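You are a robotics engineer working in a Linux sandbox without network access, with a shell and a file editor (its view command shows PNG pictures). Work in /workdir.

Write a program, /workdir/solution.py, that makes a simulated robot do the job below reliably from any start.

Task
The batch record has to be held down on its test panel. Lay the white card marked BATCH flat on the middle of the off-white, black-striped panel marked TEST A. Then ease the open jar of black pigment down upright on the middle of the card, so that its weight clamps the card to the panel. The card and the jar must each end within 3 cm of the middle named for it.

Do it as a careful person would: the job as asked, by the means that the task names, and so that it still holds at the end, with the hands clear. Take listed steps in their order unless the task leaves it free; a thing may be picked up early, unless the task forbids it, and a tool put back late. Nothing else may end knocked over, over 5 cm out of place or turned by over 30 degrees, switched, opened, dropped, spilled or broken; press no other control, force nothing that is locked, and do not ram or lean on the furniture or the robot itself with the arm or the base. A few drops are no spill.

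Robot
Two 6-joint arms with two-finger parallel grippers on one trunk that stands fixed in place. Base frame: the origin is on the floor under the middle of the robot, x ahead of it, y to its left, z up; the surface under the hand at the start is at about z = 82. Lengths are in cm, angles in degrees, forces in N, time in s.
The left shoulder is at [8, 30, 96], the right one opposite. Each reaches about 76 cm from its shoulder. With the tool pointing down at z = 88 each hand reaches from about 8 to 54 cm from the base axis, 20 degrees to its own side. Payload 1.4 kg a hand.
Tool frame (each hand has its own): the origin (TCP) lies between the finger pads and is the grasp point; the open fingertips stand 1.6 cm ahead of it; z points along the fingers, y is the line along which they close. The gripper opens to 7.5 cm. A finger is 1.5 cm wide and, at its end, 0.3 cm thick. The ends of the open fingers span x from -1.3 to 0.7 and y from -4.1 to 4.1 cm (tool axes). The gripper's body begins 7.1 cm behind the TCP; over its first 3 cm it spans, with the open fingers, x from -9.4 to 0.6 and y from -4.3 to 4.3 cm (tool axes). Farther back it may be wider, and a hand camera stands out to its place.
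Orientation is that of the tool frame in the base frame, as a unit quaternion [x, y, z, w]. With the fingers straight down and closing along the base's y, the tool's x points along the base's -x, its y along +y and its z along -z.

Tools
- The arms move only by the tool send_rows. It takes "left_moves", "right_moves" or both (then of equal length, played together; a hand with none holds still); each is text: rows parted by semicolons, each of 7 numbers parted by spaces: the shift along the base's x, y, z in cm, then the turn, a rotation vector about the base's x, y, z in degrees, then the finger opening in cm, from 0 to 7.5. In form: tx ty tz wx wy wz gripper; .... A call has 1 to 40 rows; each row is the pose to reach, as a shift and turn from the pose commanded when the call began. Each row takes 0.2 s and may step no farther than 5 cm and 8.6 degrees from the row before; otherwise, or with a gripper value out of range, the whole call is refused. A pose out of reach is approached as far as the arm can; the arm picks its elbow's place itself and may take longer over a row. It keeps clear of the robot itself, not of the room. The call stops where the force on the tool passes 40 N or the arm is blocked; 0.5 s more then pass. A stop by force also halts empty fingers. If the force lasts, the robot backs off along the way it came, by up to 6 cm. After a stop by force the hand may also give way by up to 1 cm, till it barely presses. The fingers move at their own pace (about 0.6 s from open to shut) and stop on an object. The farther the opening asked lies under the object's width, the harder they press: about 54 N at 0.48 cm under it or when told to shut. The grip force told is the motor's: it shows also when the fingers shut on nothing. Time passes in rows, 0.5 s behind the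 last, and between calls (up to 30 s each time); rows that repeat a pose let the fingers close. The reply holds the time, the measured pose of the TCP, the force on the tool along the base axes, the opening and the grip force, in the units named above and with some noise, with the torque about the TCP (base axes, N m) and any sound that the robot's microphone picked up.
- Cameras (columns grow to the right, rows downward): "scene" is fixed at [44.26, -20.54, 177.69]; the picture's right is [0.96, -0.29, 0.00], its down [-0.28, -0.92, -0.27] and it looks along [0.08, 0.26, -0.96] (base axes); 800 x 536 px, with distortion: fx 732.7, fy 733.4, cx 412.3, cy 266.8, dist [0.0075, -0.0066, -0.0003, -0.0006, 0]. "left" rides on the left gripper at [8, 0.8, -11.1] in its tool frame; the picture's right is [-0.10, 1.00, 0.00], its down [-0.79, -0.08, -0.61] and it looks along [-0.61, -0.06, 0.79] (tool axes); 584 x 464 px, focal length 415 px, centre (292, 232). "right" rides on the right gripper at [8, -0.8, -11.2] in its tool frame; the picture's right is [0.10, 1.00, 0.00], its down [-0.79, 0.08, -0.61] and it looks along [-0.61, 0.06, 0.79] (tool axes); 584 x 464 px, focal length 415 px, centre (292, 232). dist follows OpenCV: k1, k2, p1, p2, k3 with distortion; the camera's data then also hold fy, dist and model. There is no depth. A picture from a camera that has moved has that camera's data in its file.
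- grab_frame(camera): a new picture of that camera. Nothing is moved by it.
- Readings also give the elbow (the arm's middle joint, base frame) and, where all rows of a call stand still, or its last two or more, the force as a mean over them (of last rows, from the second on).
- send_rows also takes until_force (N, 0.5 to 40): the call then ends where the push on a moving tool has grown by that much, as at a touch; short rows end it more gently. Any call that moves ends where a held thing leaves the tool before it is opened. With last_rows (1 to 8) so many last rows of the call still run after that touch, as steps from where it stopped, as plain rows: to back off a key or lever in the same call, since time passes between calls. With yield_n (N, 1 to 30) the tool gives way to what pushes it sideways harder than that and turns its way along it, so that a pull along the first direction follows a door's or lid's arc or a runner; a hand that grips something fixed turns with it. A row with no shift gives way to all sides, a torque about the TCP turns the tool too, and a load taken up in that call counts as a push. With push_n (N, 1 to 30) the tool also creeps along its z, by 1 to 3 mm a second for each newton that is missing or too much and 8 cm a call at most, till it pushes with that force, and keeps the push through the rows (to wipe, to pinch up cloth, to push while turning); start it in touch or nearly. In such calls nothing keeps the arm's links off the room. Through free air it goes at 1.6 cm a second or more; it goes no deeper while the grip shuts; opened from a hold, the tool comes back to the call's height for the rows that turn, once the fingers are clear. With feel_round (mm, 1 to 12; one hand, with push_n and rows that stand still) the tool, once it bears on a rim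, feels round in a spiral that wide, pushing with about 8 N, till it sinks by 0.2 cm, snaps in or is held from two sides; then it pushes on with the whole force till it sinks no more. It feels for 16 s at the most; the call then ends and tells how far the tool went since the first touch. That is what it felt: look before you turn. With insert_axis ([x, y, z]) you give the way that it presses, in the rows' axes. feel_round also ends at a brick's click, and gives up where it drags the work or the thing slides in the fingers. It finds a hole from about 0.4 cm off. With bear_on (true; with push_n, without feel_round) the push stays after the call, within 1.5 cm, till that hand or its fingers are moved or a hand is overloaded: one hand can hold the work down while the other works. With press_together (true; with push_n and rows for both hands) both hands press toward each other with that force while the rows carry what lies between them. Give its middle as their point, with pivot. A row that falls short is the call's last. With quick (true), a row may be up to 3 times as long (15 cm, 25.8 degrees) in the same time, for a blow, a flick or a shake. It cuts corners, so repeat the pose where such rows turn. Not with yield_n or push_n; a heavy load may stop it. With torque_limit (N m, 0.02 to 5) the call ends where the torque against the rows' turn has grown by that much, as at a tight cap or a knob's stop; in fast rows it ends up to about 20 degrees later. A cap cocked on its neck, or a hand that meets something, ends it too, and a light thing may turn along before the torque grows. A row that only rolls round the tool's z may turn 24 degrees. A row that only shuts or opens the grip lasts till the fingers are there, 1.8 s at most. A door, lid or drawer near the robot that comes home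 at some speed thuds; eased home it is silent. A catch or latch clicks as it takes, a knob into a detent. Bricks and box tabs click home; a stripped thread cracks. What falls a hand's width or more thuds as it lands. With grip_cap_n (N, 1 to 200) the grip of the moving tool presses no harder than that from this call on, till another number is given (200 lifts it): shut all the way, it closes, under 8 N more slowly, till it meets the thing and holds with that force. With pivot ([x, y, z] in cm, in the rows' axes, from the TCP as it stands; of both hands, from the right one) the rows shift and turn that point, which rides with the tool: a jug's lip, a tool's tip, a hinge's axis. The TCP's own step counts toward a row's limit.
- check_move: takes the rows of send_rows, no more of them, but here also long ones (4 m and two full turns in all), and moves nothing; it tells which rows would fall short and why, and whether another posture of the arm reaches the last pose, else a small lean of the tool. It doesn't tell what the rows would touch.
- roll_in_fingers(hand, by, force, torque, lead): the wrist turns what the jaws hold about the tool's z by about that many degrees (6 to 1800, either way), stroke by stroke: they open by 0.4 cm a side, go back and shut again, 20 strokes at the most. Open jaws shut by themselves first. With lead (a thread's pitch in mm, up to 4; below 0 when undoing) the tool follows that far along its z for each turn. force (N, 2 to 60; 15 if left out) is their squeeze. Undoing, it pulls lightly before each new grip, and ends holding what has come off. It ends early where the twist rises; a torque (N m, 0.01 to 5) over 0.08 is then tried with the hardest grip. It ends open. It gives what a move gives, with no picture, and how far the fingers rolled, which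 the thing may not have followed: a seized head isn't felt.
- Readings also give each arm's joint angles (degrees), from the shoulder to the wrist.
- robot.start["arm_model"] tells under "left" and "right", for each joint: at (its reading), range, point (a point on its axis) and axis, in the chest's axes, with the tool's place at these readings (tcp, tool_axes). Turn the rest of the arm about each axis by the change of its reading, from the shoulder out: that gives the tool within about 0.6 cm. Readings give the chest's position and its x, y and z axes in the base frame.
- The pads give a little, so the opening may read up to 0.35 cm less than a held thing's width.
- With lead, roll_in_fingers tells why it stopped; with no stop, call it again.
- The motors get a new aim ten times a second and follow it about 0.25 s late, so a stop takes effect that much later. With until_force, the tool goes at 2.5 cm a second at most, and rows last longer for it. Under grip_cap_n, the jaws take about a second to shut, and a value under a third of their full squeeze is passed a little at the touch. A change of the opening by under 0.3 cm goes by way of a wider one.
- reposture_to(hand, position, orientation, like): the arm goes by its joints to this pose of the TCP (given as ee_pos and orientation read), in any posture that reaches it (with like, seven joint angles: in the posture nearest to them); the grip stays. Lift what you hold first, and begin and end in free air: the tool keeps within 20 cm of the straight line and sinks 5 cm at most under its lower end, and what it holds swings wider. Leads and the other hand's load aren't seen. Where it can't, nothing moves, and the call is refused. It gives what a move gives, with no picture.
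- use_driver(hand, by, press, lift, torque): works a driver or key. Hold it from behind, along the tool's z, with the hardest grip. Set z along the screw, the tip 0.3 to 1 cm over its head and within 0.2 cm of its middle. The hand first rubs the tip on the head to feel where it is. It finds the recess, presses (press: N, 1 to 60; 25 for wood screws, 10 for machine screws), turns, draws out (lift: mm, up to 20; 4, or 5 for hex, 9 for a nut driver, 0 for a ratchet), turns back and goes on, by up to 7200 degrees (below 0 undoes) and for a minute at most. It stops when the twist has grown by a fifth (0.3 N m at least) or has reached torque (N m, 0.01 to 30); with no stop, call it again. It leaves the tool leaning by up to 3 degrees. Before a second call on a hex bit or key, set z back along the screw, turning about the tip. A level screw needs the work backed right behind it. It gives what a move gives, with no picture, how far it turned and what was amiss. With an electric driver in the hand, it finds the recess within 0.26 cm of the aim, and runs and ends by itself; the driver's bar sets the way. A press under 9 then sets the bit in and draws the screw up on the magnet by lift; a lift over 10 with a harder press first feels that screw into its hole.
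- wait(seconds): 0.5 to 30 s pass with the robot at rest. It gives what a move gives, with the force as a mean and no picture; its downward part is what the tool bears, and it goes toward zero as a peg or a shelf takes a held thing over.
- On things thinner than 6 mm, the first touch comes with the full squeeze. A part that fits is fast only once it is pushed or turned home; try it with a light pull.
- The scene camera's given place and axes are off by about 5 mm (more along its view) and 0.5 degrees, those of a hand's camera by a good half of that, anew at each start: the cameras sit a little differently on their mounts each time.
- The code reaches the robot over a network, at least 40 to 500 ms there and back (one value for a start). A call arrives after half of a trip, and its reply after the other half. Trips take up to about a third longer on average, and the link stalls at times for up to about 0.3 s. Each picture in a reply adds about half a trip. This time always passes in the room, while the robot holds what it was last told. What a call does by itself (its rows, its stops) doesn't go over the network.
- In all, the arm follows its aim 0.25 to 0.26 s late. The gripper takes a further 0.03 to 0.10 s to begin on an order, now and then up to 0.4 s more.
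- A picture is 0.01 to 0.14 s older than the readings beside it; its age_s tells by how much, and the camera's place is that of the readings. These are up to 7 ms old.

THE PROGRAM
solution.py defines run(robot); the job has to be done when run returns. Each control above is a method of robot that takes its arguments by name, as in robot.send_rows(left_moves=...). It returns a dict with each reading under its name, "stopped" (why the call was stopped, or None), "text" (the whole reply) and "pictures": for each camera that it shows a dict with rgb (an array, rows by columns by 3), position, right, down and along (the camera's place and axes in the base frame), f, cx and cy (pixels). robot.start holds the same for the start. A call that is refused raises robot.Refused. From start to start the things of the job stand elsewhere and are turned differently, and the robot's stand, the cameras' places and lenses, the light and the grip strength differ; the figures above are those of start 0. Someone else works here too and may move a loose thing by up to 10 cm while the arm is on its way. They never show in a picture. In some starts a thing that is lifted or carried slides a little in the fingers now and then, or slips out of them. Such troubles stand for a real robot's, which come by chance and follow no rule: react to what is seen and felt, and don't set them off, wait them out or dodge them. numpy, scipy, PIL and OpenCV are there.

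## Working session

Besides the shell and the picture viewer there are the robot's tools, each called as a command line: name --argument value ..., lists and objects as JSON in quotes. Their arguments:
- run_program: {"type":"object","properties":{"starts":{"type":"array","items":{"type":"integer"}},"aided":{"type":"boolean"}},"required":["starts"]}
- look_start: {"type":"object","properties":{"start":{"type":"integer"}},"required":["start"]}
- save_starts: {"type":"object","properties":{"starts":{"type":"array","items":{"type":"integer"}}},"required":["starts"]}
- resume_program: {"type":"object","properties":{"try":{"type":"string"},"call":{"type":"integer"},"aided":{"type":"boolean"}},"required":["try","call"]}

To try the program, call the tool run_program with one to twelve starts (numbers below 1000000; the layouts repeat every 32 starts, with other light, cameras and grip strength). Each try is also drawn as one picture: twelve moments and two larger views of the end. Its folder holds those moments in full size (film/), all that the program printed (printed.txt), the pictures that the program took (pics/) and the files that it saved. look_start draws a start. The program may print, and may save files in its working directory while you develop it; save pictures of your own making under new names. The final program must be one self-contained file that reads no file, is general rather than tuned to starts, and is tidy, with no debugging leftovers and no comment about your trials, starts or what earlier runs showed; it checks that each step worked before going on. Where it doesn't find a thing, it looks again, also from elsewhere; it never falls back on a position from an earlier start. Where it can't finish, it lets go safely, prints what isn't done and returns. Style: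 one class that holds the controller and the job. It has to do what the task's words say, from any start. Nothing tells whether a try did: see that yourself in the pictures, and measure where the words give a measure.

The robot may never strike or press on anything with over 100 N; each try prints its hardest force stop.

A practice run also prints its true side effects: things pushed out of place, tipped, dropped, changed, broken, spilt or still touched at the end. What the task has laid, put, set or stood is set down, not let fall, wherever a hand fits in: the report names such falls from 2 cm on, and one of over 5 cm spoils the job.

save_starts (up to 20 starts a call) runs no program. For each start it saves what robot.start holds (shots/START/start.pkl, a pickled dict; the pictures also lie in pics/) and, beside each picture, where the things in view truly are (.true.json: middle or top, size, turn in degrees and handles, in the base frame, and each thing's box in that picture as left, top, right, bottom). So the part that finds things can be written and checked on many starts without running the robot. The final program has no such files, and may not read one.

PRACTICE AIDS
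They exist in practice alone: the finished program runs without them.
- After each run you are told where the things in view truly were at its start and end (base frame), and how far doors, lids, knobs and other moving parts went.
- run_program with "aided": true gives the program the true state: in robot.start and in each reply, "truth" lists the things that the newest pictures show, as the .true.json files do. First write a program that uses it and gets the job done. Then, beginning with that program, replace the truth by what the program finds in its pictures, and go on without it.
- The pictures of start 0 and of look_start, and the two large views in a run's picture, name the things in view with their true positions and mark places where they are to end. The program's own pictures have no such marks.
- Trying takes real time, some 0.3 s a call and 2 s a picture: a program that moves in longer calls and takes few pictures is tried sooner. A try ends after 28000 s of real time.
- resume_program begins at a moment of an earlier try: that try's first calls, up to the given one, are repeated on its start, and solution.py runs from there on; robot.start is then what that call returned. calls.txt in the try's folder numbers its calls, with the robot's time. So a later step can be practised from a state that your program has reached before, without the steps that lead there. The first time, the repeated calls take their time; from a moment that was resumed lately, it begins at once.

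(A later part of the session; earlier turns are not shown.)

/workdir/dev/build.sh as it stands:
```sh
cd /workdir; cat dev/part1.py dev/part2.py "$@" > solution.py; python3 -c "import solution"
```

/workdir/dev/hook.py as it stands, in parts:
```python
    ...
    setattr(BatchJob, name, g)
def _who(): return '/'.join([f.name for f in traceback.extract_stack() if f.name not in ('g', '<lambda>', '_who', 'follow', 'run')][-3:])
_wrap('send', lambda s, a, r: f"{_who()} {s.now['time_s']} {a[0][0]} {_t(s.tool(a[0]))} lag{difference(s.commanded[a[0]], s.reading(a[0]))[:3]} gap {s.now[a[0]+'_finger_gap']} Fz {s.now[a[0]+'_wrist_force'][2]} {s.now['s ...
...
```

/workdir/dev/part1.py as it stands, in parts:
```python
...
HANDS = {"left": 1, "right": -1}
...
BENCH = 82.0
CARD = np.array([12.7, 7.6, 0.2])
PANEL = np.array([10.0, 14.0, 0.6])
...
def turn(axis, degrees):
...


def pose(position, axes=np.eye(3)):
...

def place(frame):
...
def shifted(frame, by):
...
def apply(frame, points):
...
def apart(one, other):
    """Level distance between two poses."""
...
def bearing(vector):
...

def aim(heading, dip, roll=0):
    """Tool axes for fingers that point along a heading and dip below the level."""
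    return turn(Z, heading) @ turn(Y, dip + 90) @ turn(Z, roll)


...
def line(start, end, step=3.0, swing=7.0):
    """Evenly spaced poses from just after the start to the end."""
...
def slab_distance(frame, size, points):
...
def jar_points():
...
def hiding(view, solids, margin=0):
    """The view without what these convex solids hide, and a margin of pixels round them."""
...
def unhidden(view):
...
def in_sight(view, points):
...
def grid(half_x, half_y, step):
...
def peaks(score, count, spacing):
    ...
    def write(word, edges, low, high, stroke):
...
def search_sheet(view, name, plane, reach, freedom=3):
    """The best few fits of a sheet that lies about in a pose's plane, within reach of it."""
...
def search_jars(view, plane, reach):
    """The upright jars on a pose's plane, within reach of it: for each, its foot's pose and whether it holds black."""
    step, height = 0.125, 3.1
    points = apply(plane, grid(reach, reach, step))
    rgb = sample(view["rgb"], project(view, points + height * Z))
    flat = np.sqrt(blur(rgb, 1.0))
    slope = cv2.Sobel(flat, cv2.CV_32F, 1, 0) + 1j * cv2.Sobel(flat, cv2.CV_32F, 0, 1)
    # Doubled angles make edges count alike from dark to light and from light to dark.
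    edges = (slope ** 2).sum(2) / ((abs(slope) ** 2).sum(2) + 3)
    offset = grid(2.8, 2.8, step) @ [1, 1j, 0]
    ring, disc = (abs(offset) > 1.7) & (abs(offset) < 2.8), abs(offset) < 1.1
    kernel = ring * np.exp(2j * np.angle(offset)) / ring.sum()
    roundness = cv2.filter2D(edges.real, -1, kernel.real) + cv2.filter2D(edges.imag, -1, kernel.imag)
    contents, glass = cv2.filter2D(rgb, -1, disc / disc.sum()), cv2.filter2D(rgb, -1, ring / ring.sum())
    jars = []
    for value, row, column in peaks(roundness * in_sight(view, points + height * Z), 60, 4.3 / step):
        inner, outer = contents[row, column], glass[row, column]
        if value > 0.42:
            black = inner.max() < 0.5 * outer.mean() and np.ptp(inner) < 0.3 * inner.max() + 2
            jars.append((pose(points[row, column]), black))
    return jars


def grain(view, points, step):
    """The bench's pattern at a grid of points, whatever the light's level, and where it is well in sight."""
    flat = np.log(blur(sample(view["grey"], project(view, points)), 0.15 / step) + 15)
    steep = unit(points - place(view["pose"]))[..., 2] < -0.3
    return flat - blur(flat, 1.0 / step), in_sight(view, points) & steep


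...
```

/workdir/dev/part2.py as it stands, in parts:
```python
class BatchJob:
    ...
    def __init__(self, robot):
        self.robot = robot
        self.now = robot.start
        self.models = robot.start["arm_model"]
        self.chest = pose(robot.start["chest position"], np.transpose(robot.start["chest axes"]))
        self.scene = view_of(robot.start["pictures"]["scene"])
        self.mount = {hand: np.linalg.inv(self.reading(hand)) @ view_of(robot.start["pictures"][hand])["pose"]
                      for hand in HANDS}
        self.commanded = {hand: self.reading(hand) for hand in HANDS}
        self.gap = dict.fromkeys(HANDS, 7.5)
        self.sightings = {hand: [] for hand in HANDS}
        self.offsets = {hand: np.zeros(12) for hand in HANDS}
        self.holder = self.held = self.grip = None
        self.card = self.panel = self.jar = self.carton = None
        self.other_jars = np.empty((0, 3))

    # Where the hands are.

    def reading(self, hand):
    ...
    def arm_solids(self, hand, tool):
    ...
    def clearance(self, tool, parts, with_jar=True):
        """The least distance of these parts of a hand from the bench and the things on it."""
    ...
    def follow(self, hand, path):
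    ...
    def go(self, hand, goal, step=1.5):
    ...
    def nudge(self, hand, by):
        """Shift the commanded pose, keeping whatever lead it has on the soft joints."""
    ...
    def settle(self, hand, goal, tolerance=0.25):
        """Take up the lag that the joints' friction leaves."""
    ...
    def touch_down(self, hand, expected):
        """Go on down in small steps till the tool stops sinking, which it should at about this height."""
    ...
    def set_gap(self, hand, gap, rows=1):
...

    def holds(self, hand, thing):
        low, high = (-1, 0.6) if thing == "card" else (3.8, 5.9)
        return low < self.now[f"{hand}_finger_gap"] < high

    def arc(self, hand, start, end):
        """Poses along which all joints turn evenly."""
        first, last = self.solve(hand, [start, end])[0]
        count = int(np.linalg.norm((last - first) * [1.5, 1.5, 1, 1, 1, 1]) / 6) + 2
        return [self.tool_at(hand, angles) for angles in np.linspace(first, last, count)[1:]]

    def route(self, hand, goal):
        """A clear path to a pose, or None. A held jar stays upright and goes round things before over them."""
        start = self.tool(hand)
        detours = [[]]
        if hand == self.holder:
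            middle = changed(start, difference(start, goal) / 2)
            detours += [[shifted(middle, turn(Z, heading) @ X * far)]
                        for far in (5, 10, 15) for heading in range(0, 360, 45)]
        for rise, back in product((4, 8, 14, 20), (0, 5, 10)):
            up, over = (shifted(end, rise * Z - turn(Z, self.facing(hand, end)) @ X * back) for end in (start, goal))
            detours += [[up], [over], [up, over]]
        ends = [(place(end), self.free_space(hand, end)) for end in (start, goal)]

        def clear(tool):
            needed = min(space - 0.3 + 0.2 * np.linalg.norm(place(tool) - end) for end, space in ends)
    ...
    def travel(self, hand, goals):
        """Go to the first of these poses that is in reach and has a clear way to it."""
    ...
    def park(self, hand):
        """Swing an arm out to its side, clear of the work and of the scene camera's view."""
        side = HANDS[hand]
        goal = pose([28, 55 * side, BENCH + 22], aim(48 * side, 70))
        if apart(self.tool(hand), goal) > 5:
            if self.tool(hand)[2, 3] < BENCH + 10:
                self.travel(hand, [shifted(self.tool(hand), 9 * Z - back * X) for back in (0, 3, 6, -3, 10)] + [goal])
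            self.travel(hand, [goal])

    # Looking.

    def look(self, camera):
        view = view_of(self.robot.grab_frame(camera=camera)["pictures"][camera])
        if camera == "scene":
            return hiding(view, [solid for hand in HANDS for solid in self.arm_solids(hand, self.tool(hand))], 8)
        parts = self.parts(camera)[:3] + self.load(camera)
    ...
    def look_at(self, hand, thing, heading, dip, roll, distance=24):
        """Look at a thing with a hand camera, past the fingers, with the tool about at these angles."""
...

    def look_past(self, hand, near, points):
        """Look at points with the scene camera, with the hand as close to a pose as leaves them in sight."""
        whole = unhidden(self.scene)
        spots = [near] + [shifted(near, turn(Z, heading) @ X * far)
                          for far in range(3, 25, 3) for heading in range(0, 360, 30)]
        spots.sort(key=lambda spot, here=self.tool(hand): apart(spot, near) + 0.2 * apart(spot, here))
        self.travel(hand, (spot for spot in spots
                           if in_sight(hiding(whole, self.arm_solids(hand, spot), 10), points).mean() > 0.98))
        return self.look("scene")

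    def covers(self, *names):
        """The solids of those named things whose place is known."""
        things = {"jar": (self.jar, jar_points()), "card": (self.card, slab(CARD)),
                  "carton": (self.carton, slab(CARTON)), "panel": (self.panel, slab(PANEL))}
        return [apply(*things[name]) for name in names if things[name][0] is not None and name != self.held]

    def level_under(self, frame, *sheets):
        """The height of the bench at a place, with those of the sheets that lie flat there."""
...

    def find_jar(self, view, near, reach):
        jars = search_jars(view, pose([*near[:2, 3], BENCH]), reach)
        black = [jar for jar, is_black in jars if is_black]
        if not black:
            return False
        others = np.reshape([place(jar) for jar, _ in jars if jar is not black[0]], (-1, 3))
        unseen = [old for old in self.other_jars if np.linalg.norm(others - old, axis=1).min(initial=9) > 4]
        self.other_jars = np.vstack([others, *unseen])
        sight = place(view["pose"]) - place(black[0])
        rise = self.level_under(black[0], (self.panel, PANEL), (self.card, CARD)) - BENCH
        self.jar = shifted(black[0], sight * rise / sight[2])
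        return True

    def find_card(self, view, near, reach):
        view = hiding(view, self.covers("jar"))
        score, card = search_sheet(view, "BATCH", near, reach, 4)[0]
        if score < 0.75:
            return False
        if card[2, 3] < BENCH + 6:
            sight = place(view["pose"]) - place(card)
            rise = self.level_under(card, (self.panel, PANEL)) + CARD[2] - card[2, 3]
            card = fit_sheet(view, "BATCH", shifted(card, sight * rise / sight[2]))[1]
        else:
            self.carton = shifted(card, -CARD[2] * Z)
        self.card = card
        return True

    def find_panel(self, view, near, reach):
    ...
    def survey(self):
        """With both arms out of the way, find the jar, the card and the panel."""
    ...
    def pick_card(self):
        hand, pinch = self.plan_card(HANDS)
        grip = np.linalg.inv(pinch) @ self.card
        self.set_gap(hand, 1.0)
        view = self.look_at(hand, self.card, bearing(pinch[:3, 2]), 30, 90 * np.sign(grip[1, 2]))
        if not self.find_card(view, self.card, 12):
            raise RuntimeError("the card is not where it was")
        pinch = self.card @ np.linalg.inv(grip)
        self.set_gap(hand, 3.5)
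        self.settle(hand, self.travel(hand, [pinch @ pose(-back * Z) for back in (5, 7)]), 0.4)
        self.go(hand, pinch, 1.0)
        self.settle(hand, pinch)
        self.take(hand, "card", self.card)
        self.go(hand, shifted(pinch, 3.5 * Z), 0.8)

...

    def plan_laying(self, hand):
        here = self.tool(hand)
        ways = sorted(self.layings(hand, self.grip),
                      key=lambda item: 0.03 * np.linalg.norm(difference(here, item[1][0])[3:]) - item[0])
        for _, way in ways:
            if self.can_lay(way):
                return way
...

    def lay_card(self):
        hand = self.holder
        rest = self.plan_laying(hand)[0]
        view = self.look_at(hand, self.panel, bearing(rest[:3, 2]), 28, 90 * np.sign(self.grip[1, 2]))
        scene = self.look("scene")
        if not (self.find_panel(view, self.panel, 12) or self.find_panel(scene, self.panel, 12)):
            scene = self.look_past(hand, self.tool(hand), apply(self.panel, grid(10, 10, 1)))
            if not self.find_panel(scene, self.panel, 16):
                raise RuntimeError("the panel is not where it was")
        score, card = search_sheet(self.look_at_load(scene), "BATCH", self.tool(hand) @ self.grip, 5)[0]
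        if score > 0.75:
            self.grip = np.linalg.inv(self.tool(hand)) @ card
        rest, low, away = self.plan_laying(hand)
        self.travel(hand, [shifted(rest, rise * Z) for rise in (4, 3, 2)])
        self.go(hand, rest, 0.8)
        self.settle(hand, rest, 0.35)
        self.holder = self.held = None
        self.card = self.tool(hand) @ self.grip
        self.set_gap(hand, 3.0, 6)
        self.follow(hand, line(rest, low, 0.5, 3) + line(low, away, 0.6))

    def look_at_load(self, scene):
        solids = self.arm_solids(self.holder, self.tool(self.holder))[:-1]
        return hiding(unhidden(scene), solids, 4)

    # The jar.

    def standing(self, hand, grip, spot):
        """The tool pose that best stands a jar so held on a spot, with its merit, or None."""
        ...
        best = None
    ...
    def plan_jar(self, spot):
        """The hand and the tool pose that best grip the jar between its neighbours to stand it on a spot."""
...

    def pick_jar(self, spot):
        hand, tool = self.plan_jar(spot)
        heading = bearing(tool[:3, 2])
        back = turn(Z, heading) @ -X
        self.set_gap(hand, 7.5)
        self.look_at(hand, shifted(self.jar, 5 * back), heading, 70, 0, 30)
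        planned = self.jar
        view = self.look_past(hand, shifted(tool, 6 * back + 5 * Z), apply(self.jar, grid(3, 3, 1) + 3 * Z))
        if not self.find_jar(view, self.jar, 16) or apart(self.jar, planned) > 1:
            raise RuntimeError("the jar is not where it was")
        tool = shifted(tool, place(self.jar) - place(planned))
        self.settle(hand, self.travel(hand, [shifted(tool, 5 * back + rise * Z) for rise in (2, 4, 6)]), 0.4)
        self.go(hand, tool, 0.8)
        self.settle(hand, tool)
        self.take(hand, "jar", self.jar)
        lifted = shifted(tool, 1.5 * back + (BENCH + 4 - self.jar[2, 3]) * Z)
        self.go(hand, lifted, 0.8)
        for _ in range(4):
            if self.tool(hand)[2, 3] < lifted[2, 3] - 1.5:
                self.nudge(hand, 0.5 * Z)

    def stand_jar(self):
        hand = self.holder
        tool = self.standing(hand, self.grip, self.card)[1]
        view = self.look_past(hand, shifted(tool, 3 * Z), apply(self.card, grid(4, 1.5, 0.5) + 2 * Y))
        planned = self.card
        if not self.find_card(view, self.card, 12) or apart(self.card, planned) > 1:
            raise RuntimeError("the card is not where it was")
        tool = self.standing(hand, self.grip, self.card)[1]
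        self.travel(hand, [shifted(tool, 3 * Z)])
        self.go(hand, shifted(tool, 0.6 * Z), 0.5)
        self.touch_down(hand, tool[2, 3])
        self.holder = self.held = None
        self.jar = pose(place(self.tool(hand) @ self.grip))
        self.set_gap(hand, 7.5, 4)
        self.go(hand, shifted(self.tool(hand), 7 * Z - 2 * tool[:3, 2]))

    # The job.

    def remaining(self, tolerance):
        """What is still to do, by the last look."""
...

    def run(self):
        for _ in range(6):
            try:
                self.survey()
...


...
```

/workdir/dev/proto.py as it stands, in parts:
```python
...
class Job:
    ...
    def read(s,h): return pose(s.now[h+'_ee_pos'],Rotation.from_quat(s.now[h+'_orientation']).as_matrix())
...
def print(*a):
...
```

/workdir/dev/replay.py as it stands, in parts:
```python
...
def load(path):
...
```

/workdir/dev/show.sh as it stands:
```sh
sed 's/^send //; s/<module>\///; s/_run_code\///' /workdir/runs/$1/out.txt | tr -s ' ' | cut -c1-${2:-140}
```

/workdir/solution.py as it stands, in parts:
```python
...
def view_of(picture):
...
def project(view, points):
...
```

```bash
cd /workdir && cp dev/part2.py dev/part2_v1.py && python3 - <<'EOF'
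p1 = open('dev/part1.py').read(); p2 = open('dev/part2.py').read()
def rep(s, a, b):
    assert s.count(a) >= 1, a
    return s.replace(a, b)
def between(s, a, b, new):
    i = s.index(a); j = s.index(b, i) if b else len(s)
    return s[:i] + new + s[j:]
p1 = rep(p1, '''    """The upright jars on a pose's plane, within reach of it: for each, its foot's pose and whether it holds black."""''',
 '''    """The upright jars on a pose's plane, within reach of it, darkest first: each one's foot and its pigment's colour."""''')
p1 = between(p1, '    contents, glass = ', '\n\ndef grain', '''    colour = cv2.filter2D(rgb, -1, disc / disc.sum())
    found = peaks(roundness * in_sight(view, points + height * Z), 60, 4.3 / step)
    jars = [(points[row, column], colour[row, column]) for value, row, column in found if value > 0.42]
    return sorted(jars, key=lambda jar: jar[1].max())
''')
p1 = rep(p1, '''def aim(heading''', '''def levelled(frame, height):
    return pose([*frame[:2, 3], height], turn(Z, bearing(frame[:3, 0])))


def aim(heading''')
p2 = between(p2, '    def look_past(', '    def covers(', '''    def look_past(self, hand, near, points, share):
        """Look with the scene camera, with the hand as close to a pose as leaves a share of these points in sight."""
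        def cost(spot):
            return apart(spot, near) + 0.2 * apart(spot, here) + (hand == self.holder) * (near[0, 3] - spot[0, 3]) / 2

        def shows(spot):
            return in_sight(hiding(unhidden(self.scene), self.arm_solids(hand, spot), 10), points).mean() > share

        here = self.tool(hand)
        spots = [shifted(near, turn(Z, heading) @ X * far + Z * rise)
                 for far, rise in ((3, 0), (6, 0), (9, 0), (12, 0), (16, 0), (20, 2), (25, 4), (32, 6))
                 for heading in range(0, 360, 30)]
        self.travel(hand, filter(shows, sorted([near, *spots], key=cost)))
        return self.look("scene")

    def find_again(self, hand, near, name):
        """With a hand close by, see that a thing is still there; if it is not, clear more and more of the view."""
        thing = getattr(self, name)
        find, size, share = {"jar": (self.find_jar, (6, 6, 3), 0.98), "card": (self.find_card, CARD, 0.9),
                             "panel": (self.find_panel, PANEL, 0.65)}[name]
        for margin in (0, 4, 10):
            points = grid(size[0] / 2 + margin, size[1] / 2 + margin, 1) + size[2] * Z
            view = self.look_past(hand, near, apply(thing, points), 0.9 if margin else share)
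            if find(view, thing, 16):
                return view
        raise RuntimeError(f"the {name} is not where it was")

''')
p2 = between(p2, '    def find_jar(', '    def find_card(', '''    def find_jar(self, view, near, reach):
        jars = search_jars(view, pose([*near[:2, 3], BENCH]), reach)
        if not jars:
            return False
        foot, colour = jars[0]
        if colour.max() > 0.45 * np.median(view["grey"]) or np.ptp(colour) > 0.3 * colour.max() + 2:
            return False
        others = np.reshape([other for other, _ in jars[1:]], (-1, 3))
        unseen = [old for old in self.other_jars if np.linalg.norm([foot, *others] - old, axis=1).min() > 4]
        self.other_jars = np.vstack([others, *unseen])
        sight = place(view["pose"]) - foot
        rise = self.level_under(pose(foot), (self.panel, PANEL), (self.card, CARD)) - BENCH
        self.jar = pose(foot + sight * rise / sight[2])
        return True

''')
p2 = rep(p2, '''        self.holder = self.held = self.grip = None
''', '''        self.holder = self.held = self.grip = None
        self.origin = {}
''')
p2 = between(p2, '    def holds(', '    def arc(', '''    def holds(self, hand, thing):
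        """Whether the opening suits the thing. The card is too thin to be sure of, so it is looked at as well."""
        gap = self.now[f"{hand}_finger_gap"]
        return gap < 0.6 if thing == "card" else 3.8 < gap < 5.9

    def take(self, hand, thing):
        frame = getattr(self, thing)
        grip, gap = np.linalg.inv(self.tool(hand)) @ frame, self.gap[hand]
        self.set_gap(hand, 0.0, 4)
        if not self.holds(hand, thing):
            self.set_gap(hand, gap)
            self.go(hand, self.tool(hand) @ pose(-5 * Z))
            raise RuntimeError(f"the fingers missed the {thing}")
        self.holder, self.held, self.grip = hand, thing, shifted(grip, -grip[1, 3] * Y)
        self.origin.setdefault(thing, frame)

    def release(self, gap, height):
        """Open the hand; what it held comes to rest level at this height."""
        hand = self.holder
        setattr(self, self.held, levelled(self.tool(hand) @ self.grip, height))
        self.holder = self.held = None
        self.set_gap(hand, gap, 5)

''')
p2 = rep(p2, '''            self.travel(hand, [goal])

''', '''            self.travel(hand, [goal])
            reading = self.reading(hand)
            self.now = self.robot.reposture_to(hand=hand, position=list(self.now[f"{hand}_ee_pos"]),
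                                               orientation=list(self.now[f"{hand}_orientation"]),
                                               like=list(self.now[f"{hand}_joint angles"]))
            self.commanded[hand] = reading

''')
p2 = between(p2, '        self.take(hand, "card", self.card)', '    def plan_laying', '''        self.take(hand, "card")
        self.go(hand, shifted(pinch, 3.5 * Z), 0.8)

    def check_pinch(self, hand, scene):
        """See how the card sits in the fingers. If it lies elsewhere, it is not held."""
        bare = hiding(unhidden(scene), self.arm_solids(hand, self.tool(hand))[:-1], 4)
        score, card = search_sheet(bare, "BATCH", self.tool(hand) @ self.grip, 5)[0]
        if score > 0.75 and slab_distance(card, CARD, apply(self.tool(hand), 1.6 * Z)) < 1:
            self.grip = np.linalg.inv(self.tool(hand)) @ card
        elif self.find_card(bare, pose([55, 0, BENCH + 6]), 50):
            self.holder = self.held = None
            raise RuntimeError("the card is not in the fingers")

''')
p2 = between(p2, '    def lay_card(', '    # The jar.', '''    def lay_card(self):
        hand = self.holder
        rest = self.plan_laying(hand)[0]
        self.look_at(hand, self.panel, bearing(rest[:3, 2]), 40, 90 * np.sign(self.grip[1, 2]), 30)
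        self.check_pinch(hand, self.find_again(hand, shifted(rest, 4 * Z), "panel"))
        rest, low, away = self.plan_laying(hand)
        self.travel(hand, [shifted(rest, rise * Z) for rise in (4, 3, 2)])
        self.go(hand, rest, 0.8)
        self.settle(hand, rest, 0.35)
        self.release(3.0, self.panel[2, 3] + CARD[2])
        self.follow(hand, line(rest, low, 0.5, 3) + line(low, away, 0.6))

    def return_card(self):
        """Put the held card back on its carton."""
        hand = self.holder
        tool = self.origin["card"] @ np.linalg.inv(self.grip)
        self.travel(hand, [shifted(tool, 3.5 * Z)])
        self.go(hand, tool, 0.8)
        self.release(3.5, self.origin["card"][2, 3])
        self.go(hand, tool @ pose(-6 * Z))

''')
p2 = between(p2, '    def pick_jar(', '\n\ndef run(', '''    def pick_jar(self, spot):
        hand, tool = self.plan_jar(spot)
        heading, planned = bearing(tool[:3, 2]), self.jar
        back = turn(Z, heading) @ -X
        self.set_gap(hand, 7.5)
        self.look_at(hand, shifted(self.jar, 5 * back), heading, 70, 0, 30)
        self.find_again(hand, shifted(tool, 6 * back + 5 * Z), "jar")
        if apart(self.jar, planned) > 1:
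            raise RuntimeError("the jar has been moved")
        tool = shifted(tool, place(self.jar) - place(planned))
        self.settle(hand, self.travel(hand, [shifted(tool, 5 * back + rise * Z) for rise in (2, 4, 6)]), 0.4)
        self.go(hand, tool, 0.8)
        self.settle(hand, tool)
        self.take(hand, "jar")
        lifted = shifted(tool, 1.5 * back + (BENCH + 4 - self.jar[2, 3]) * Z)
        self.go(hand, lifted, 0.8)
        for _ in range(4):
            if self.tool(hand)[2, 3] < lifted[2, 3] - 1.5:
                self.nudge(hand, 0.5 * Z)

    def plan_standing(self, spot):
        best = self.standing(self.holder, self.grip, spot)
        if best is None:
            raise RuntimeError("the jar cannot be stood there from this grip")
        return best[1]

    def stand_jar(self, spot):
        hand, tool = self.holder, self.plan_standing(spot)
        self.travel(hand, [shifted(tool, 3 * Z)])
        self.go(hand, shifted(tool, 0.6 * Z), 0.5)
        self.touch_down(hand, tool[2, 3])
        self.release(7.5, spot[2, 3])
        self.go(hand, shifted(self.tool(hand), 7 * Z - 2 * tool[:3, 2]))

    def clamp_card(self):
        hand = self.holder
        view = self.find_again(hand, shifted(self.plan_standing(self.card), 3 * Z), "card")
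        self.find_panel(view, self.panel, 16)
        if not self.card_is_laid():
            raise RuntimeError("the card has been moved off the middle of the panel")
        self.stand_jar(self.card)

    def spare_spot(self):
        """Bare bench for the jar, near where it first stood and out of the way of the work."""
        home = self.origin.get("jar", self.jar)
        spots = [pose([*(place(home) + offset)[:2], BENCH]) for offset in grid(20, 20, 2).reshape(-1, 3)]
        for spot in sorted(spots, key=lambda spot: apart(spot, home)):
            if apart(spot, self.card) > 11 and self.clearance(shifted(spot, 2.1 * Z), [jar_points()], False) > 2:
                return spot
        raise RuntimeError("there is no spare room for the jar")

    # The job.

    def card_is_laid(self):
        tolerance = 2.7 if apart(self.jar, self.card) < 3 else 2.2
        return self.card[2, 3] < BENCH + 2 and apart(self.card, self.panel) < tolerance

    def put_down(self):
        if self.held == "card":
            self.return_card()
        elif self.held == "jar":
            self.stand_jar(self.spare_spot())

    def advance(self):
        """Look, and do the next step that is wanting. True when none is."""
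        self.put_down()
        self.survey()
        if not self.card_is_laid():
            self.undone = "the card is not laid on the panel, and the jar is not stood on the card"
            self.pick_card()
            self.lay_card()
        elif apart(self.jar, self.card) > 2.2:
            self.undone = "the jar is not stood on the card"
            self.pick_jar(self.card)
            self.clamp_card()
        else:
            return True
        return False

    def attempt(self, step, *arguments):
        try:
            return step(*arguments)
        except (RuntimeError, self.robot.Refused) as trouble:
            self.setbacks.append(str(trouble))
            print(f"Setback: {trouble}.")
            return False

    def run(self):
        for _ in range(14):
            if self.attempt(self.advance):
                print(f"Done: the card lies {apart(self.card, self.panel):.1f} cm from the panel's middle, "
                      f"the jar {apart(self.jar, self.card):.1f} cm from the card's.")
                return
            if self.setbacks and self.setbacks.count(self.setbacks[-1]) > 3:
                break
        self.attempt(self.put_down)
        for hand in HANDS:
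            self.attempt(self.park, hand)
        print(f"Not done: {self.undone}.")
''')
p2 = rep(p2, '''        self.other_jars = np.empty((0, 3))
''', '''        self.other_jars = np.empty((0, 3))
        self.setbacks = []
        self.undone = "the card is not laid on the panel, and the jar is not stood on the card"
''')
open('dev/part1.py','w').write(p1); open('dev/part2.py','w').write(p2)
h = open('dev/hook.py').read()
h = rep(h, "'follow', 'run')", "'follow', 'run', 'attempt', 'advance', '<module>', '_run_code', '_run_module_as_main')")
open('dev/hook.py','w').write(h)
EOF
sh dev/build.sh dev/hook.py
```

```text
(no output)
```

run_program --starts '[17,18,19,20,21,3204,3206,3211]'

```text
start 17: the program ran to its end; ended at 109 s after 53 calls; force stops 0; side effects: none; picture: runs/010_start17/film.png
truly, at the start (base frame, cm): batch board middle [63.0, 2.0, 93.6], turned -90.0 degrees; test panel middle [57.0, -27.0, 82.3], turned 84.0 degrees; pigment jar middle [70.1, -20.2, 84.3], turned -35.0 degrees; lid drawer middle [61.0, 25.0, 70.3], slid to 0.0 (shut 0.0, open 36.0); pigment jar middle [71.0, -28.7, 84.3], turned 85.0 degrees; pigment jar middle [74.8, -32.9, 84.3], turned 170.0 degrees; pigment jar middle [74.4, -24.0, 84.3], turned -70.0 degrees; stock carton middle [63.0, 2.0, 87.7], turned -90.0 degrees; pigment jar middle [75.2, -17.9, 84.3], turned -170.0 degrees; pigment jar middle [78.0, -28.3, 84.3], turned -110.0 degrees; grinding plate middle [78.0, 19.0, 82.5], turned -88.0 degrees; test panel middle [73.5, 52.0, 82.3], turned -94.0 degrees; pigment jar middle [79.7, -22.2, 84.3], turned -80.0 degrees; pigment jar middle [80.8, -16.4, 84.3], turned 170.0 degrees; pigment jar middle [83.5, -26.7, 84.3],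 turned -150.0 degrees
truly, at the end (base frame, cm): batch board middle [56.9, -27.0, 82.7], turned 172.0 degrees; test panel middle [57.0, -27.0, 82.3], turned 84.0 degrees; pigment jar middle [56.8, -27.4, 85.2], turned -35.0 degrees
truly, parts that move: lid drawer slides from 0 (shut) to 360 (open) mm: 0 at the start, 0 to 0 on the way, 0 at the end
Done: the card lies 0.2 cm from the panel's middle, the jar 0.3 cm from the card's.

start 18: the program ran to its end; ended at 118 s after 53 calls; force stops 0; side effects: none; picture: runs/010_start18/film.png
truly, at the start (base frame, cm): batch board middle [58.0, 12.0, 93.6], turned -90.0 degrees; test panel middle [47.7, -20.6, 82.3], turned 125.0 degrees; pigment jar middle [65.1, -10.2, 84.3], turned -35.0 degrees; lid drawer middle [56.0, 35.0, 70.3], slid to 0.0 (shut 0.0, open 36.0); stock carton middle [58.0, 12.0, 87.7], turned -90.0 degrees; pigment jar middle [66.0, -18.7, 84.3], turned 85.0 degrees; pigment jar middle [69.8, -22.9, 84.3], turned 170.0 degrees; grinding plate middle [73.0, 29.0, 82.5], turned -88.0 degrees; pigment jar middle [69.4, -14.0, 84.3], turned -70.0 degrees; pigment jar middle [73.8, -26.8, 84.3], turned -50.0 degrees; pigment jar middle [73.0, -18.3, 84.3], turned -110.0 degrees; pigment jar middle [70.2, -7.9, 84.3], turned -170.0 degrees; pigment jar middle [77.1, -22.2, 84.3], turned -70.0 degrees; pigment jar middle [74.7, -12.2, 84.3], turned -80.0 degrees; pigment jar middle [80.2, -26.8, 84.3], turned 10.0 degrees; pigment jar middle [78.5, -16.7, 84.3], turned -150.0 degrees
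truly, at the end (base frame, cm): batch board middle [47.2, -20.7, 82.7], turned -145.0 degrees; test panel middle [47.7, -20.6, 82.3], turned 126.0 degrees; pigment jar middle [47.4, -20.4, 85.2], turned -35.0 degrees; kitchen scale tare button middle [62.6, -62.0, 83.9], slid to -0.0 (shut 0.0, open 0.2); paper drawer middle [56.0, -65.0, 70.3], slid to 0.0 (shut 0.0, open 36.0)
truly, parts that move: lid drawer slides from 0 (shut) to 360 (open) mm: 0 at the start, 0 to 0 on the way, 0 at the end; paper drawer slides from 0 (shut) to 360 (open) mm: 0 at the start, 0 to 0 on the way, 0 at the end; kitchen scale tare button slides from 0 (shut) to 2 (open) mm: -0 at the start, -0 to -0 on the way, -0 at the end
Done: the card lies 0.6 cm from the panel's middle, the jar 0.6 cm from the card's.

start 19: the program ran to its end; ended at 122 s after 55 calls; force stops 0; side effects: none; picture: runs/010_start19/film.png
truly, at the start (base frame, cm): batch board middle [58.0, 12.0, 93.6], turned -90.0 degrees; test panel middle [50.7, -26.8, 82.3], turned 56.0 degrees; pigment jar middle [65.1, -10.2, 84.3], turned -35.0 degrees; stock carton middle [58.0, 12.0, 87.7], turned -90.0 degrees; pigment jar middle [66.0, -18.7, 84.3], turned 85.0 degrees; pigment jar middle [69.8, -22.9, 84.3], turned 170.0 degrees; grinding plate middle [73.0, 29.0, 82.5], turned -88.0 degrees; pigment jar middle [69.4, -14.0, 84.3], turned -70.0 degrees; pigment jar middle [73.8, -26.8, 84.3], turned -50.0 degrees; pigment jar middle [73.0, -18.3, 84.3], turned -110.0 degrees; pigment jar middle [70.2, -7.9, 84.3], turned -170.0 degrees; pigment jar middle [77.1, -22.2, 84.3], turned -70.0 degrees; pigment jar middle [74.7, -12.2, 84.3], turned -80.0 degrees; pigment jar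 middle [80.2, -26.8, 84.3], turned 10.0 degrees; pigment jar middle [78.5, -16.7, 84.3], turned -150.0 degrees; pigment jar middle [75.8, -6.4, 84.3], turned 170.0 degrees
truly, at the end (base frame, cm): batch board middle [50.5, -26.4, 82.7], turned 148.0 degrees; test panel middle [50.7, -26.8, 82.3], turned 56.0 degrees; pigment jar middle [50.5, -26.3, 85.2], turned -36.0 degrees; kitchen scale tare button middle [62.6, -62.0, 83.9], slid to -0.0 (shut 0.0, open 0.2); paper drawer middle [56.0, -65.0, 70.3], slid to 0.0 (shut 0.0, open 36.0)
truly, parts that move: kitchen scale tare button slides from 0 (shut) to 2 (open) mm: -0 at the start, -0 to -0 on the way, -0 at the end; paper drawer slides from 0 (shut) to 360 (open) mm: 0 at the start, 0 to 0 on the way, 0 at the end
Done: the card lies 0.5 cm from the panel's middle, the jar 0.1 cm from the card's.

start 20: the program ran to its end; ended at 114 s after 54 calls; force stops 0; side effects: none; picture: runs/010_start20/film.png
truly, at the start (base frame, cm): batch board middle [58.0, 2.0, 93.6], turned -90.0 degrees; test panel middle [40.2, -29.1, 82.3], turned 25.0 degrees; pigment jar middle [65.1, -20.2, 84.3], turned -35.0 degrees; lid drawer middle [56.0, 25.0, 70.3], slid to 0.0 (shut 0.0, open 36.0); pigment jar middle [66.0, -28.7, 84.3], turned 85.0 degrees; pigment jar middle [69.8, -32.9, 84.3], turned 170.0 degrees; pigment jar middle [69.4, -24.0, 84.3], turned -70.0 degrees; pigment jar middle [70.2, -17.9, 84.3], turned -170.0 degrees; stock carton middle [58.0, 2.0, 87.7], turned -90.0 degrees; pigment jar middle [73.0, -28.3, 84.3], turned -110.0 degrees; pigment jar middle [73.8, -36.8, 84.3], turned -50.0 degrees; grinding plate middle [73.0, 19.0, 82.5], turned -88.0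 degrees; pigment jar middle [74.7, -22.2, 84.3], turned -80.0 degrees; test panel middle [68.5, 52.0, 82.3], turned -94.0 degrees; pigment jar middle [77.1, -32.2, 84.3], turned -70.0 degrees; pigment jar middle [75.8, -16.4, 84.3], turned 170.0 degrees
truly, at the end (base frame, cm): batch board middle [40.2, -28.7, 82.7], turned -62.0 degrees; test panel middle [40.2, -29.1, 82.3], turned 25.0 degrees; pigment jar middle [40.5, -28.6, 85.2], turned -36.0 degrees; kitchen scale tare button middle [62.6, -72.0, 83.9], slid to -0.0 (shut 0.0, open 0.2)
truly, parts that move: lid drawer slides from 0 (shut) to 360 (open) mm: 0 at the start, 0 to 0 on the way, 0 at the end; kitchen scale tare button slides from 0 (shut) to 2 (open) mm: -0 at the start, -0 to -0 on the way, -0 at the end
Done: the card lies 0.3 cm from the panel's middle, the jar 0.4 cm from the card's.

start 21: the program ran to its end; ended at 71 s after 27 calls; force stops 0; side effects: none; picture: runs/010_start21/film.png
truly, at the start (base frame, cm): batch board middle [58.0, 2.0, 93.6], turned -90.0 degrees; test panel middle [48.9, -22.7, 82.3], turned 138.0 degrees; pigment jar middle [65.1, -20.2, 84.3], turned -35.0 degrees; lid drawer middle [56.0, 25.0, 70.3], slid to 0.0 (shut 0.0, open 36.0); pigment jar middle [66.0, -28.7, 84.3], turned 85.0 degrees; pigment jar middle [69.8, -32.9, 84.3], turned 170.0 degrees; pigment jar middle [69.4, -24.0, 84.3], turned -70.0 degrees; pigment jar middle [70.2, -17.9, 84.3], turned -170.0 degrees; stock carton middle [58.0, 2.0, 87.7], turned -90.0 degrees; pigment jar middle [73.0, -28.3, 84.3], turned -110.0 degrees; pigment jar middle [73.8, -36.8, 84.3], turned -50.0 degrees; grinding plate middle [73.0, 19.0, 82.5], turned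 -88.0 degrees; pigment jar middle [74.7, -22.2, 84.3], turned -80.0 degrees; test panel middle [68.5, 52.0, 82.3], turned -94.0 degrees; pigment jar middle [77.1, -32.2, 84.3], turned -70.0 degrees; pigment jar middle [75.8, -16.4, 84.3], turned 170.0 degrees
truly, at the end (base frame, cm): batch board middle [58.0, 2.0, 93.6], turned -90.0 degrees; test panel middle [48.9, -22.7, 82.3], turned 138.0 degrees; pigment jar middle [65.1, -20.2, 84.3], turned -35.0 degrees; kitchen scale tare button middle [62.6, -72.0, 83.9], slid to -0.0 (shut 0.0, open 0.2)
truly, parts that move: lid drawer slides from 0 (shut) to 360 (open) mm: 0 at the start, 0 to 0 on the way, 0 at the end; kitchen scale tare button slides from 0 (shut) to 2 (open) mm: -0 at the start, -0 to -0 on the way, -0 at the end
Setback: the card is not where it was.
Setback: the card is not where it was.
Setback: the card is not where it was.
Setback: the card is not where it was.
Not done: the card is not laid on the panel, and the jar is not stood on the card.

start 3204: the program ran to its end; ended at 106 s after 53 calls; force stops 0; side effects: none; picture: runs/010_start3204/film.png
truly, at the start (base frame, cm): batch board middle [58.0, 7.0, 93.6], turned -90.0 degrees; test panel middle [42.3, 4.3, 82.3], turned -3.0 degrees; pigment jar middle [65.1, -15.2, 84.3], turned -35.0 degrees; lid drawer middle [56.0, 30.0, 70.3], slid to 0.0 (shut 0.0, open 36.0); pigment jar middle [66.0, -23.7, 84.3], turned 85.0 degrees; stock carton middle [58.0, 7.0, 87.7], turned -90.0 degrees; pigment jar middle [69.8, -27.9, 84.3], turned 170.0 degrees; pigment jar middle [69.4, -19.0, 84.3], turned -70.0 degrees; grinding plate middle [73.0, 24.0, 82.5], turned -88.0 degrees; pigment jar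 middle [73.0, -23.3, 84.3], turned -110.0 degrees; pigment jar middle [73.8, -31.8, 84.3], turned -50.0 degrees; pigment jar middle [70.2, -12.9, 84.3], turned -170.0 degrees; pigment jar middle [74.7, -17.2, 84.3], turned -80.0 degrees; pigment jar middle [77.1, -27.2, 84.3], turned -70.0 degrees; test panel middle [68.5, 57.0, 82.3], turned -94.0 degrees; pigment jar middle [78.5, -21.7, 84.3], turned -150.0 degrees
truly, at the end (base frame, cm): batch board middle [41.8, 4.1, 82.7], turned -93.0 degrees; test panel middle [42.3, 4.3, 82.3], turned -3.0 degrees; pigment jar middle [41.4, 3.9, 85.2], turned -35.0 degrees; kitchen scale tare button middle [62.6, -67.0, 83.9], slid to -0.0 (shut 0.0, open 0.2)
truly, parts that move: lid drawer slides from 0 (shut) to 360 (open) mm: 0 at the start, 0 to 0 on the way, 0 at the end; kitchen scale tare button slides from 0 (shut) to 2 (open) mm: -0 at the start, -0 to -0 on the way, -0 at the end
Done: the card lies 0.6 cm from the panel's middle, the jar 0.3 cm from the card's.

start 3206: the program ran to its end; ended at 114 s after 53 calls; force stops 0; side effects: none; picture: runs/010_start3206/film.png
truly, at the start (base frame, cm): batch board middle [58.0, 12.0, 93.6], turned -90.0 degrees; test panel middle [43.8, -22.6, 82.3], turned -81.0 degrees; pigment jar middle [65.1, -10.2, 84.3], turned -35.0 degrees; stock carton middle [58.0, 12.0, 87.7], turned -90.0 degrees; pigment jar middle [66.0, -18.7, 84.3], turned 85.0 degrees; pigment jar middle [69.8, -22.9, 84.3], turned 170.0 degrees; grinding plate middle [73.0, 29.0, 82.5], turned -88.0 degrees; pigment jar middle [69.4, -14.0, 84.3], turned -70.0 degrees; pigment jar middle [73.8, -26.8, 84.3], turned -50.0 degrees; pigment jar middle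 [73.0, -18.3, 84.3], turned -110.0 degrees; pigment jar middle [70.2, -7.9, 84.3], turned -170.0 degrees; pigment jar middle [77.1, -22.2, 84.3], turned -70.0 degrees; pigment jar middle [74.7, -12.2, 84.3], turned -80.0 degrees; pigment jar middle [78.5, -16.7, 84.3], turned -150.0 degrees; kitchen scale middle [71.5, -57.0, 82.9], turned -93.0 degrees; pigment jar middle [75.8, -6.4, 84.3], turned 170.0 degrees
truly, at the end (base frame, cm): batch board middle [43.5, -22.0, 82.7], turned -171.0 degrees; test panel middle [43.8, -22.6, 82.3], turned -81.0 degrees; pigment jar middle [43.8, -21.5, 85.2], turned -35.0 degrees; kitchen scale tare button middle [62.6, -62.0, 83.9], slid to -0.0 (shut 0.0, open 0.2); paper drawer middle [56.0, -65.0, 70.3], slid to 0.0 (shut 0.0, open 36.0)
truly, parts that move: kitchen scale tare button slides from 0 (shut) to 2 (open) mm: -0 at the start, -0 to -0 on the way, -0 at the end; paper drawer slides from 0 (shut) to 360 (open) mm: 0 at the start, 0 to 0 on the way, 0 at the end
Done: the card lies 0.7 cm from the panel's middle, the jar 0.8 cm from the card's.

start 3211: the program ran to its end; ended at 303 s after 154 calls; force stops 0; side effects: none; picture: runs/010_start3211/film.png
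truly, at the start (base frame, cm): batch board middle [58.0, 7.0, 93.6], turned -90.0 degrees; test panel middle [48.2, 10.5, 82.3], turned 180.0 degrees; pigment jar middle [65.1, -15.2, 84.3], turned -35.0 degrees; pigment jar middle [66.0, -23.7, 84.3], turned 85.0 degrees; stock carton middle [58.0, 7.0, 87.7], turned -90.0 degrees; pigment jar middle [69.8, -27.9, 84.3], turned 170.0 degrees; pigment jar middle [69.4, -19.0, 84.3], turned -70.0 degrees; pigment jar middle [73.0, -23.3, 84.3], turned -110.0 degrees; grinding plate middle [73.0, 24.0, 82.5], turned -88.0 degrees; pigment jar middle [73.8, -31.8, 84.3], turned -50.0 degrees; pigment jar middle [70.2, -12.9, 84.3], turned -170.0 degrees; pigment jar middle [74.7, -17.2, 84.3], turned -80.0 degrees; pigment jar middle [77.1, -27.2, 84.3], turned -70.0 degrees; pigment jar middle [78.5, -21.7, 84.3], turned -150.0 degrees; pigment jar middle [80.2, -31.8, 84.3], turned 10.0 degrees; pigment jar middle [75.8, -11.4, 84.3], turned 170.0 degrees
truly, at the end (base frame, cm): batch board middle [48.1, 10.6, 82.7], turned -97.0 degrees; test panel middle [48.2, 10.4, 82.3], turned 179.0 degrees; pigment jar middle [61.5, -14.4, 84.3], turned -1.0 degrees
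Setback: the card is not where it was.
Setback: the card is not where it was.
Setback: the card is not where it was.
Setback: the card is not where it was.
Not done: the jar is not stood on the card.
```

```bash
cd /workdir && echo == 21; sh dev/show.sh 010_start21 | sed -n 5,28p | grep -v -E "find_|TEST" | cut -c1-125; echo == 3211; sh dev/show.sh 010_start3211 | grep -A42 "^lay_card [0-9]" | grep -v -E "settle|TEST|find_jar" | cut -c1-125; sh dev/show.sh 010_start3211 | grep -E "BATCH" | tail -9 | cut -c1-125;  ls runs/010_start3211/pics runs/010_start21/pics | grep png | tr '\n' ' '
```

```text
== 21
 search BATCH from [55. 0. 88.]@0 -> [60.18 1.11 89.88]@-90 [0.88 0.46 0.45]
pick_card/set_gap 16.4 r [ 28.22 -55.18 103.69] h-48 d71 r-0 lag[ 0.01 -0.03 -0.04] gap 0.99 Fz -0.1 
pick_card/look_at/travel 22.1 r [ 55.33 -1.52 100.85] h60 d30 r90 lag[-0.22 -0.14 0.17] gap 0.99 Fz -0.9 
calibrate [ 1.28 -0.83 -0.44 -0.09 2.01 -1.81]
 search BATCH from [60.18 1.11 89.88]@-90 -> [72.82 13.29 89.09]@-86 [0.38 0.32 0.06]
survey/park/travel 28.5 r [ 28.55 -55.29 103.63] h-46 d70 r2 lag[ 0.55 -0.29 -0.36] gap 0.99 Fz 2.9 
 search BATCH from [60.18 1.11 89.88]@-90 -> [60.1 1.11 90.04]@-90 [0.88 0.88 0.43]
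pick_card/look_at/travel 36.0 r [ 55.35 -1.52 100.91] h60 d30 r89 lag[-0.12 -0.16 0.06] gap 0.99 Fz -0.2 
calibrate [ 1.15 -0.86 -0.33 0.06 2.05 -2.05]
 search BATCH from [60.1 1.11 90.04]@-90 -> [60.77 6.26 88.92]@69 [0.37 0.35 0.34]
survey/park/travel 42.5 r [ 28.35 -55.04 103.95] h-47 d70 r1 lag[ 0.35 -0.05 -0.05] gap 0.99 Fz 2.2 
 search BATCH from [60.1 1.11 90.04]@-90 -> [60. 1.11 90.24]@-90 [0.88 0.88 0.43]
== 3211
lay_card 65.3 r [45.25 1.55 85.58] h70 d41 r90 lag[ 0.16 0.44 -0.13] gap 2.96 Fz -0.4 
survey/park/travel 67.2 r [44.96 1.44 93.66] h71 d42 r91 lag[-0.29 -0.11 -0.92] gap 2.96 Fz -2.5 
survey/park/travel 73.0 r [ 28.22 -55.03 103.44] h-47 d71 r1 lag[ 0.22 -0.03 -0.56] gap 2.96 Fz -2.2 
 search BATCH from [48.44 10.95 82.8 ]@-90 -> [48.12 10.81 81.54]@-97 [0.8 0.8 0.41]
find_card True [48.06 10.8 82.8 ]@-97
find_panel True [48.17 10.63 82.6 ]@180
pick_jar/set_gap 76.9 r [ 28.24 -55.01 103.42] h-46 d71 r1 lag[ 0.02 0.02 -0.02] gap 7.52 Fz -0.5 
pick_jar/look_at/travel 82.3 r [ 49.86 -14.02 95.1 ] h-5 d70 r1 lag[-0.33 0. 0.21] gap 7.52 Fz -1.7 
calibrate [-0.2 -0.35 -0.22 -3.11 1.19 1.77]
find_again/look_past/travel 86.4 r [ 53.21 -14.54 89.41] h-6 d48 r-0 lag[-0.03 -0.08 -0.54] gap 7.52 Fz -0.1 
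pick_jar/travel 88.9 r [ 60.09 -14.42 87.3 ] h-6 d46 r1 lag[-0.16 0.15 0.36] gap 7.52 Fz 0.4 
pick_jar/go 91.6 r [ 65.22 -14.84 85.55] h-6 d46 r1 lag[0. 0.25 0.61] gap 7.52 Fz 0.4 
pick_jar/take/set_gap 97.3 r [ 65.12 -15.18 84.84] h-6 d47 r0 lag[0.02 0.06 0.51] gap 5.16 Fz 0.4 
pick_jar/go 99.6 r [ 63.5 -15.2 87.33] h-6 d48 r-1 lag[-0.21 -0.27 -1.63] gap 5.16 Fz -2.7 
pick_jar/nudge 100.6 r [ 63.47 -15.21 87.72] h-6 d48 r-1 lag[-0.24 -0.28 -1.74] gap 5.16 Fz -3.3 
find_again/look_past/travel 103.3 r [55.53 -3.48 87.3 ] h13 d48 r-0 lag[-0.09 -0.31 -1.11] gap 5.16 Fz -1.0 
 search BATCH from [48.06 10.8 82.8 ]@-97 -> [48.18 10.83 80.72]@-97 [0.65 0.65 0.44]
find_card False [48.06 10.8 82.8 ]@-97
find_again/look_past/travel 105.3 r [55.52 -3.48 87.31] h13 d48 r-0 lag[-0.1 -0.31 -1.11] gap 5.16 Fz 0.0 
 search BATCH from [48.06 10.8 82.8 ]@-97 -> [48.16 10.82 81.08]@-96 [0.66 0.66 0.43]
find_card False [48.06 10.8 82.8 ]@-97
find_again/look_past/travel 107.8 r [57.41 -6.76 89.26] h13 d48 r-0 lag[-0.22 -0.12 -1.15] gap 5.16 Fz -0.8 
 search BATCH from [48.06 10.8 82.8 ]@-97 -> [48.17 10.83 80.74]@-97 [0.66 0.66 0.42]
find_card False [48.06 10.8 82.8 ]@-97
put_down/stand_jar/travel 111.3 r [ 60.79 -14.69 87.82] h-15 d47 r1 lag[-0.29 0.32 0.24] gap 5.16 Fz -0.4 
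put_down/stand_jar/go 113.5 r [ 60.95 -14.68 85.74] h-15 d47 r1 lag[-0.13 0.32 0.56] gap 5.16 Fz 0.7 
stand_jar/touch_down/nudge 114.5 r [ 61.1 -14.64 85.55] h-15 d46 r1 lag[0.02 0.36 0.72] gap 5.16 Fz 2.0 
stand_jar/touch_down/nudge 115.5 r [ 61.09 -14.64 85.09] h-15 d47 r1 lag[0.02 0.36 0.61] gap 5.16 Fz 1.4 
stand_jar/touch_down/nudge 116.6 r [ 61.04 -14.69 84.89] h-15 d46 r1 lag[-0.03 0.31 0.76] gap 5.16 Fz 1.5 
stand_jar/touch_down/nudge 117.6 r [ 61.24 -14.63 84.82] h-15 d46 r1 lag[0.16 0.37 1.05] gap 5.16 Fz 1.1 
stand_jar/release/set_gap 119.8 r [ 61.23 -14.71 84.48] h-15 d46 r1 lag[0.16 0.29 0.7 ] gap 7.52 Fz 1.2 
put_down/stand_jar/go 122.0 r [ 59.78 -14.48 91.58] h-16 d47 r0 lag[-0.13 -0.16 -1.31] gap 7.52 Fz -3.2 
survey/park/travel 124.3 r [ 59.87 -14.48 100.99] h-15 d46 r1 lag[ 0.08 -0. 0.48] gap 7.52 Fz -3.3 
survey/park/travel 129.9 r [ 28.11 -55.09 103.79] h-48 d70 r-0 lag[ 0.1 -0.11 -0.17] gap 7.52 Fz -0.1 
 search BATCH from [48.06 10.8 82.8 ]@-97 -> [48.12 10.81 81.6 ]@-97 [0.8 0.8 0.4]
find_card True [48.06 10.8 82.8 ]@-97
 search BATCH from [48.06 10.8 82.8 ]@-97 -> [48.17 10.83 80.89]@-97 [0.66 0.66 0.44]
 search BATCH from [48.06 10.8 82.8 ]@-97 -> [48.12 10.81 81.53]@-97 [0.8 0.8 0.41]
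 search BATCH from [48.06 10.8 82.8 ]@-97 -> [48.19 10.83 80.44]@-96 [0.66 0.66 0.42]
 search BATCH from [48.06 10.8 82.8 ]@-97 -> [48.16 10.83 81.13]@-97 [0.66 0.66 0.43]
 search BATCH from [48.06 10.8 82.8 ]@-97 -> [48.2 10.84 80.15]@-97 [0.66 0.66 0.43]
 search BATCH from [48.06 10.8 82.8 ]@-97 -> [48.1 10.81 81.92]@-97 [0.8 0.8 0.41]
 search BATCH from [48.06 10.8 82.8 ]@-97 -> [48.19 10.83 80.53]@-97 [0.64 0.64 0.45]
 search BATCH from [48.06 10.8 82.8 ]@-97 -> [48.18 10.83 80.68]@-97 [0.64 0.64 0.44]
 search BATCH from [48.06 10.8 82.8 ]@-97 -> [48.21 10.84 80.12]@-97 [0.67 0.67 0.42]
000_left.png 000_right.png 000_scene.png 009_scene.png 013_right.png 017_scene.png 020_right.png 024_scene.png 027_right.png 031_scene.png 034_right.png 000_left.png 000_right.png 000_scene.png 009_scene.png 013_right.png 025_right.png 027_scene.png 041_scene.png 045_right.png 047_scene.png 059_scene.png 061_scene.png 063_scene.png 078_scene.png 081_right.png 083_scene.png 095_scene.png 097_scene.png 099_scene.png 113_scene.png 115_right.png 118_scene.png 129_scene.png 131_scene.png 133_scene.png 147_scene.png 149_right.png 151_scene.png 163_scene.png 165_scene.png 167_scene.png 
```

```bash
cd /workdir && cat > dev/t.py <<'EOF'
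from replay import *
import cv2
m = load('solution.py')
ims = []
for run, k, c in (('010_start21', 0, (59,1,93.7)), ('010_start3211', 2, (48,11,83)), ('010_start3211', 4, (48,11,83))):
    log = pickle.load(open(f'runs/{run}/log.pkl', 'rb'))
    pics = [r['pictures']['scene'] for r in log[1:] if r.get('pictures') and 'scene' in r['pictures']]
    v = m.view_of(pics[k])
    u, w = m.project(v, np.array(c)).astype(int)
    pad = cv2.copyMakeBorder(v['rgb'].astype(np.uint8)[..., ::-1], 100,100,100,100, 0)
    ims.append(cv2.resize(pad[w+20:w+180, u+20:u+180], (400,400), interpolation=cv2.INTER_CUBIC))
h = cv2.imread('runs/010_start21/pics/013_right.png')
cv2.imwrite('dev/v.jpg', np.hstack([ims[0], cv2.resize(h, (503,400)), *ims[1:]]))
EOF
python3 dev/t.py
```

```text
(no output)
```

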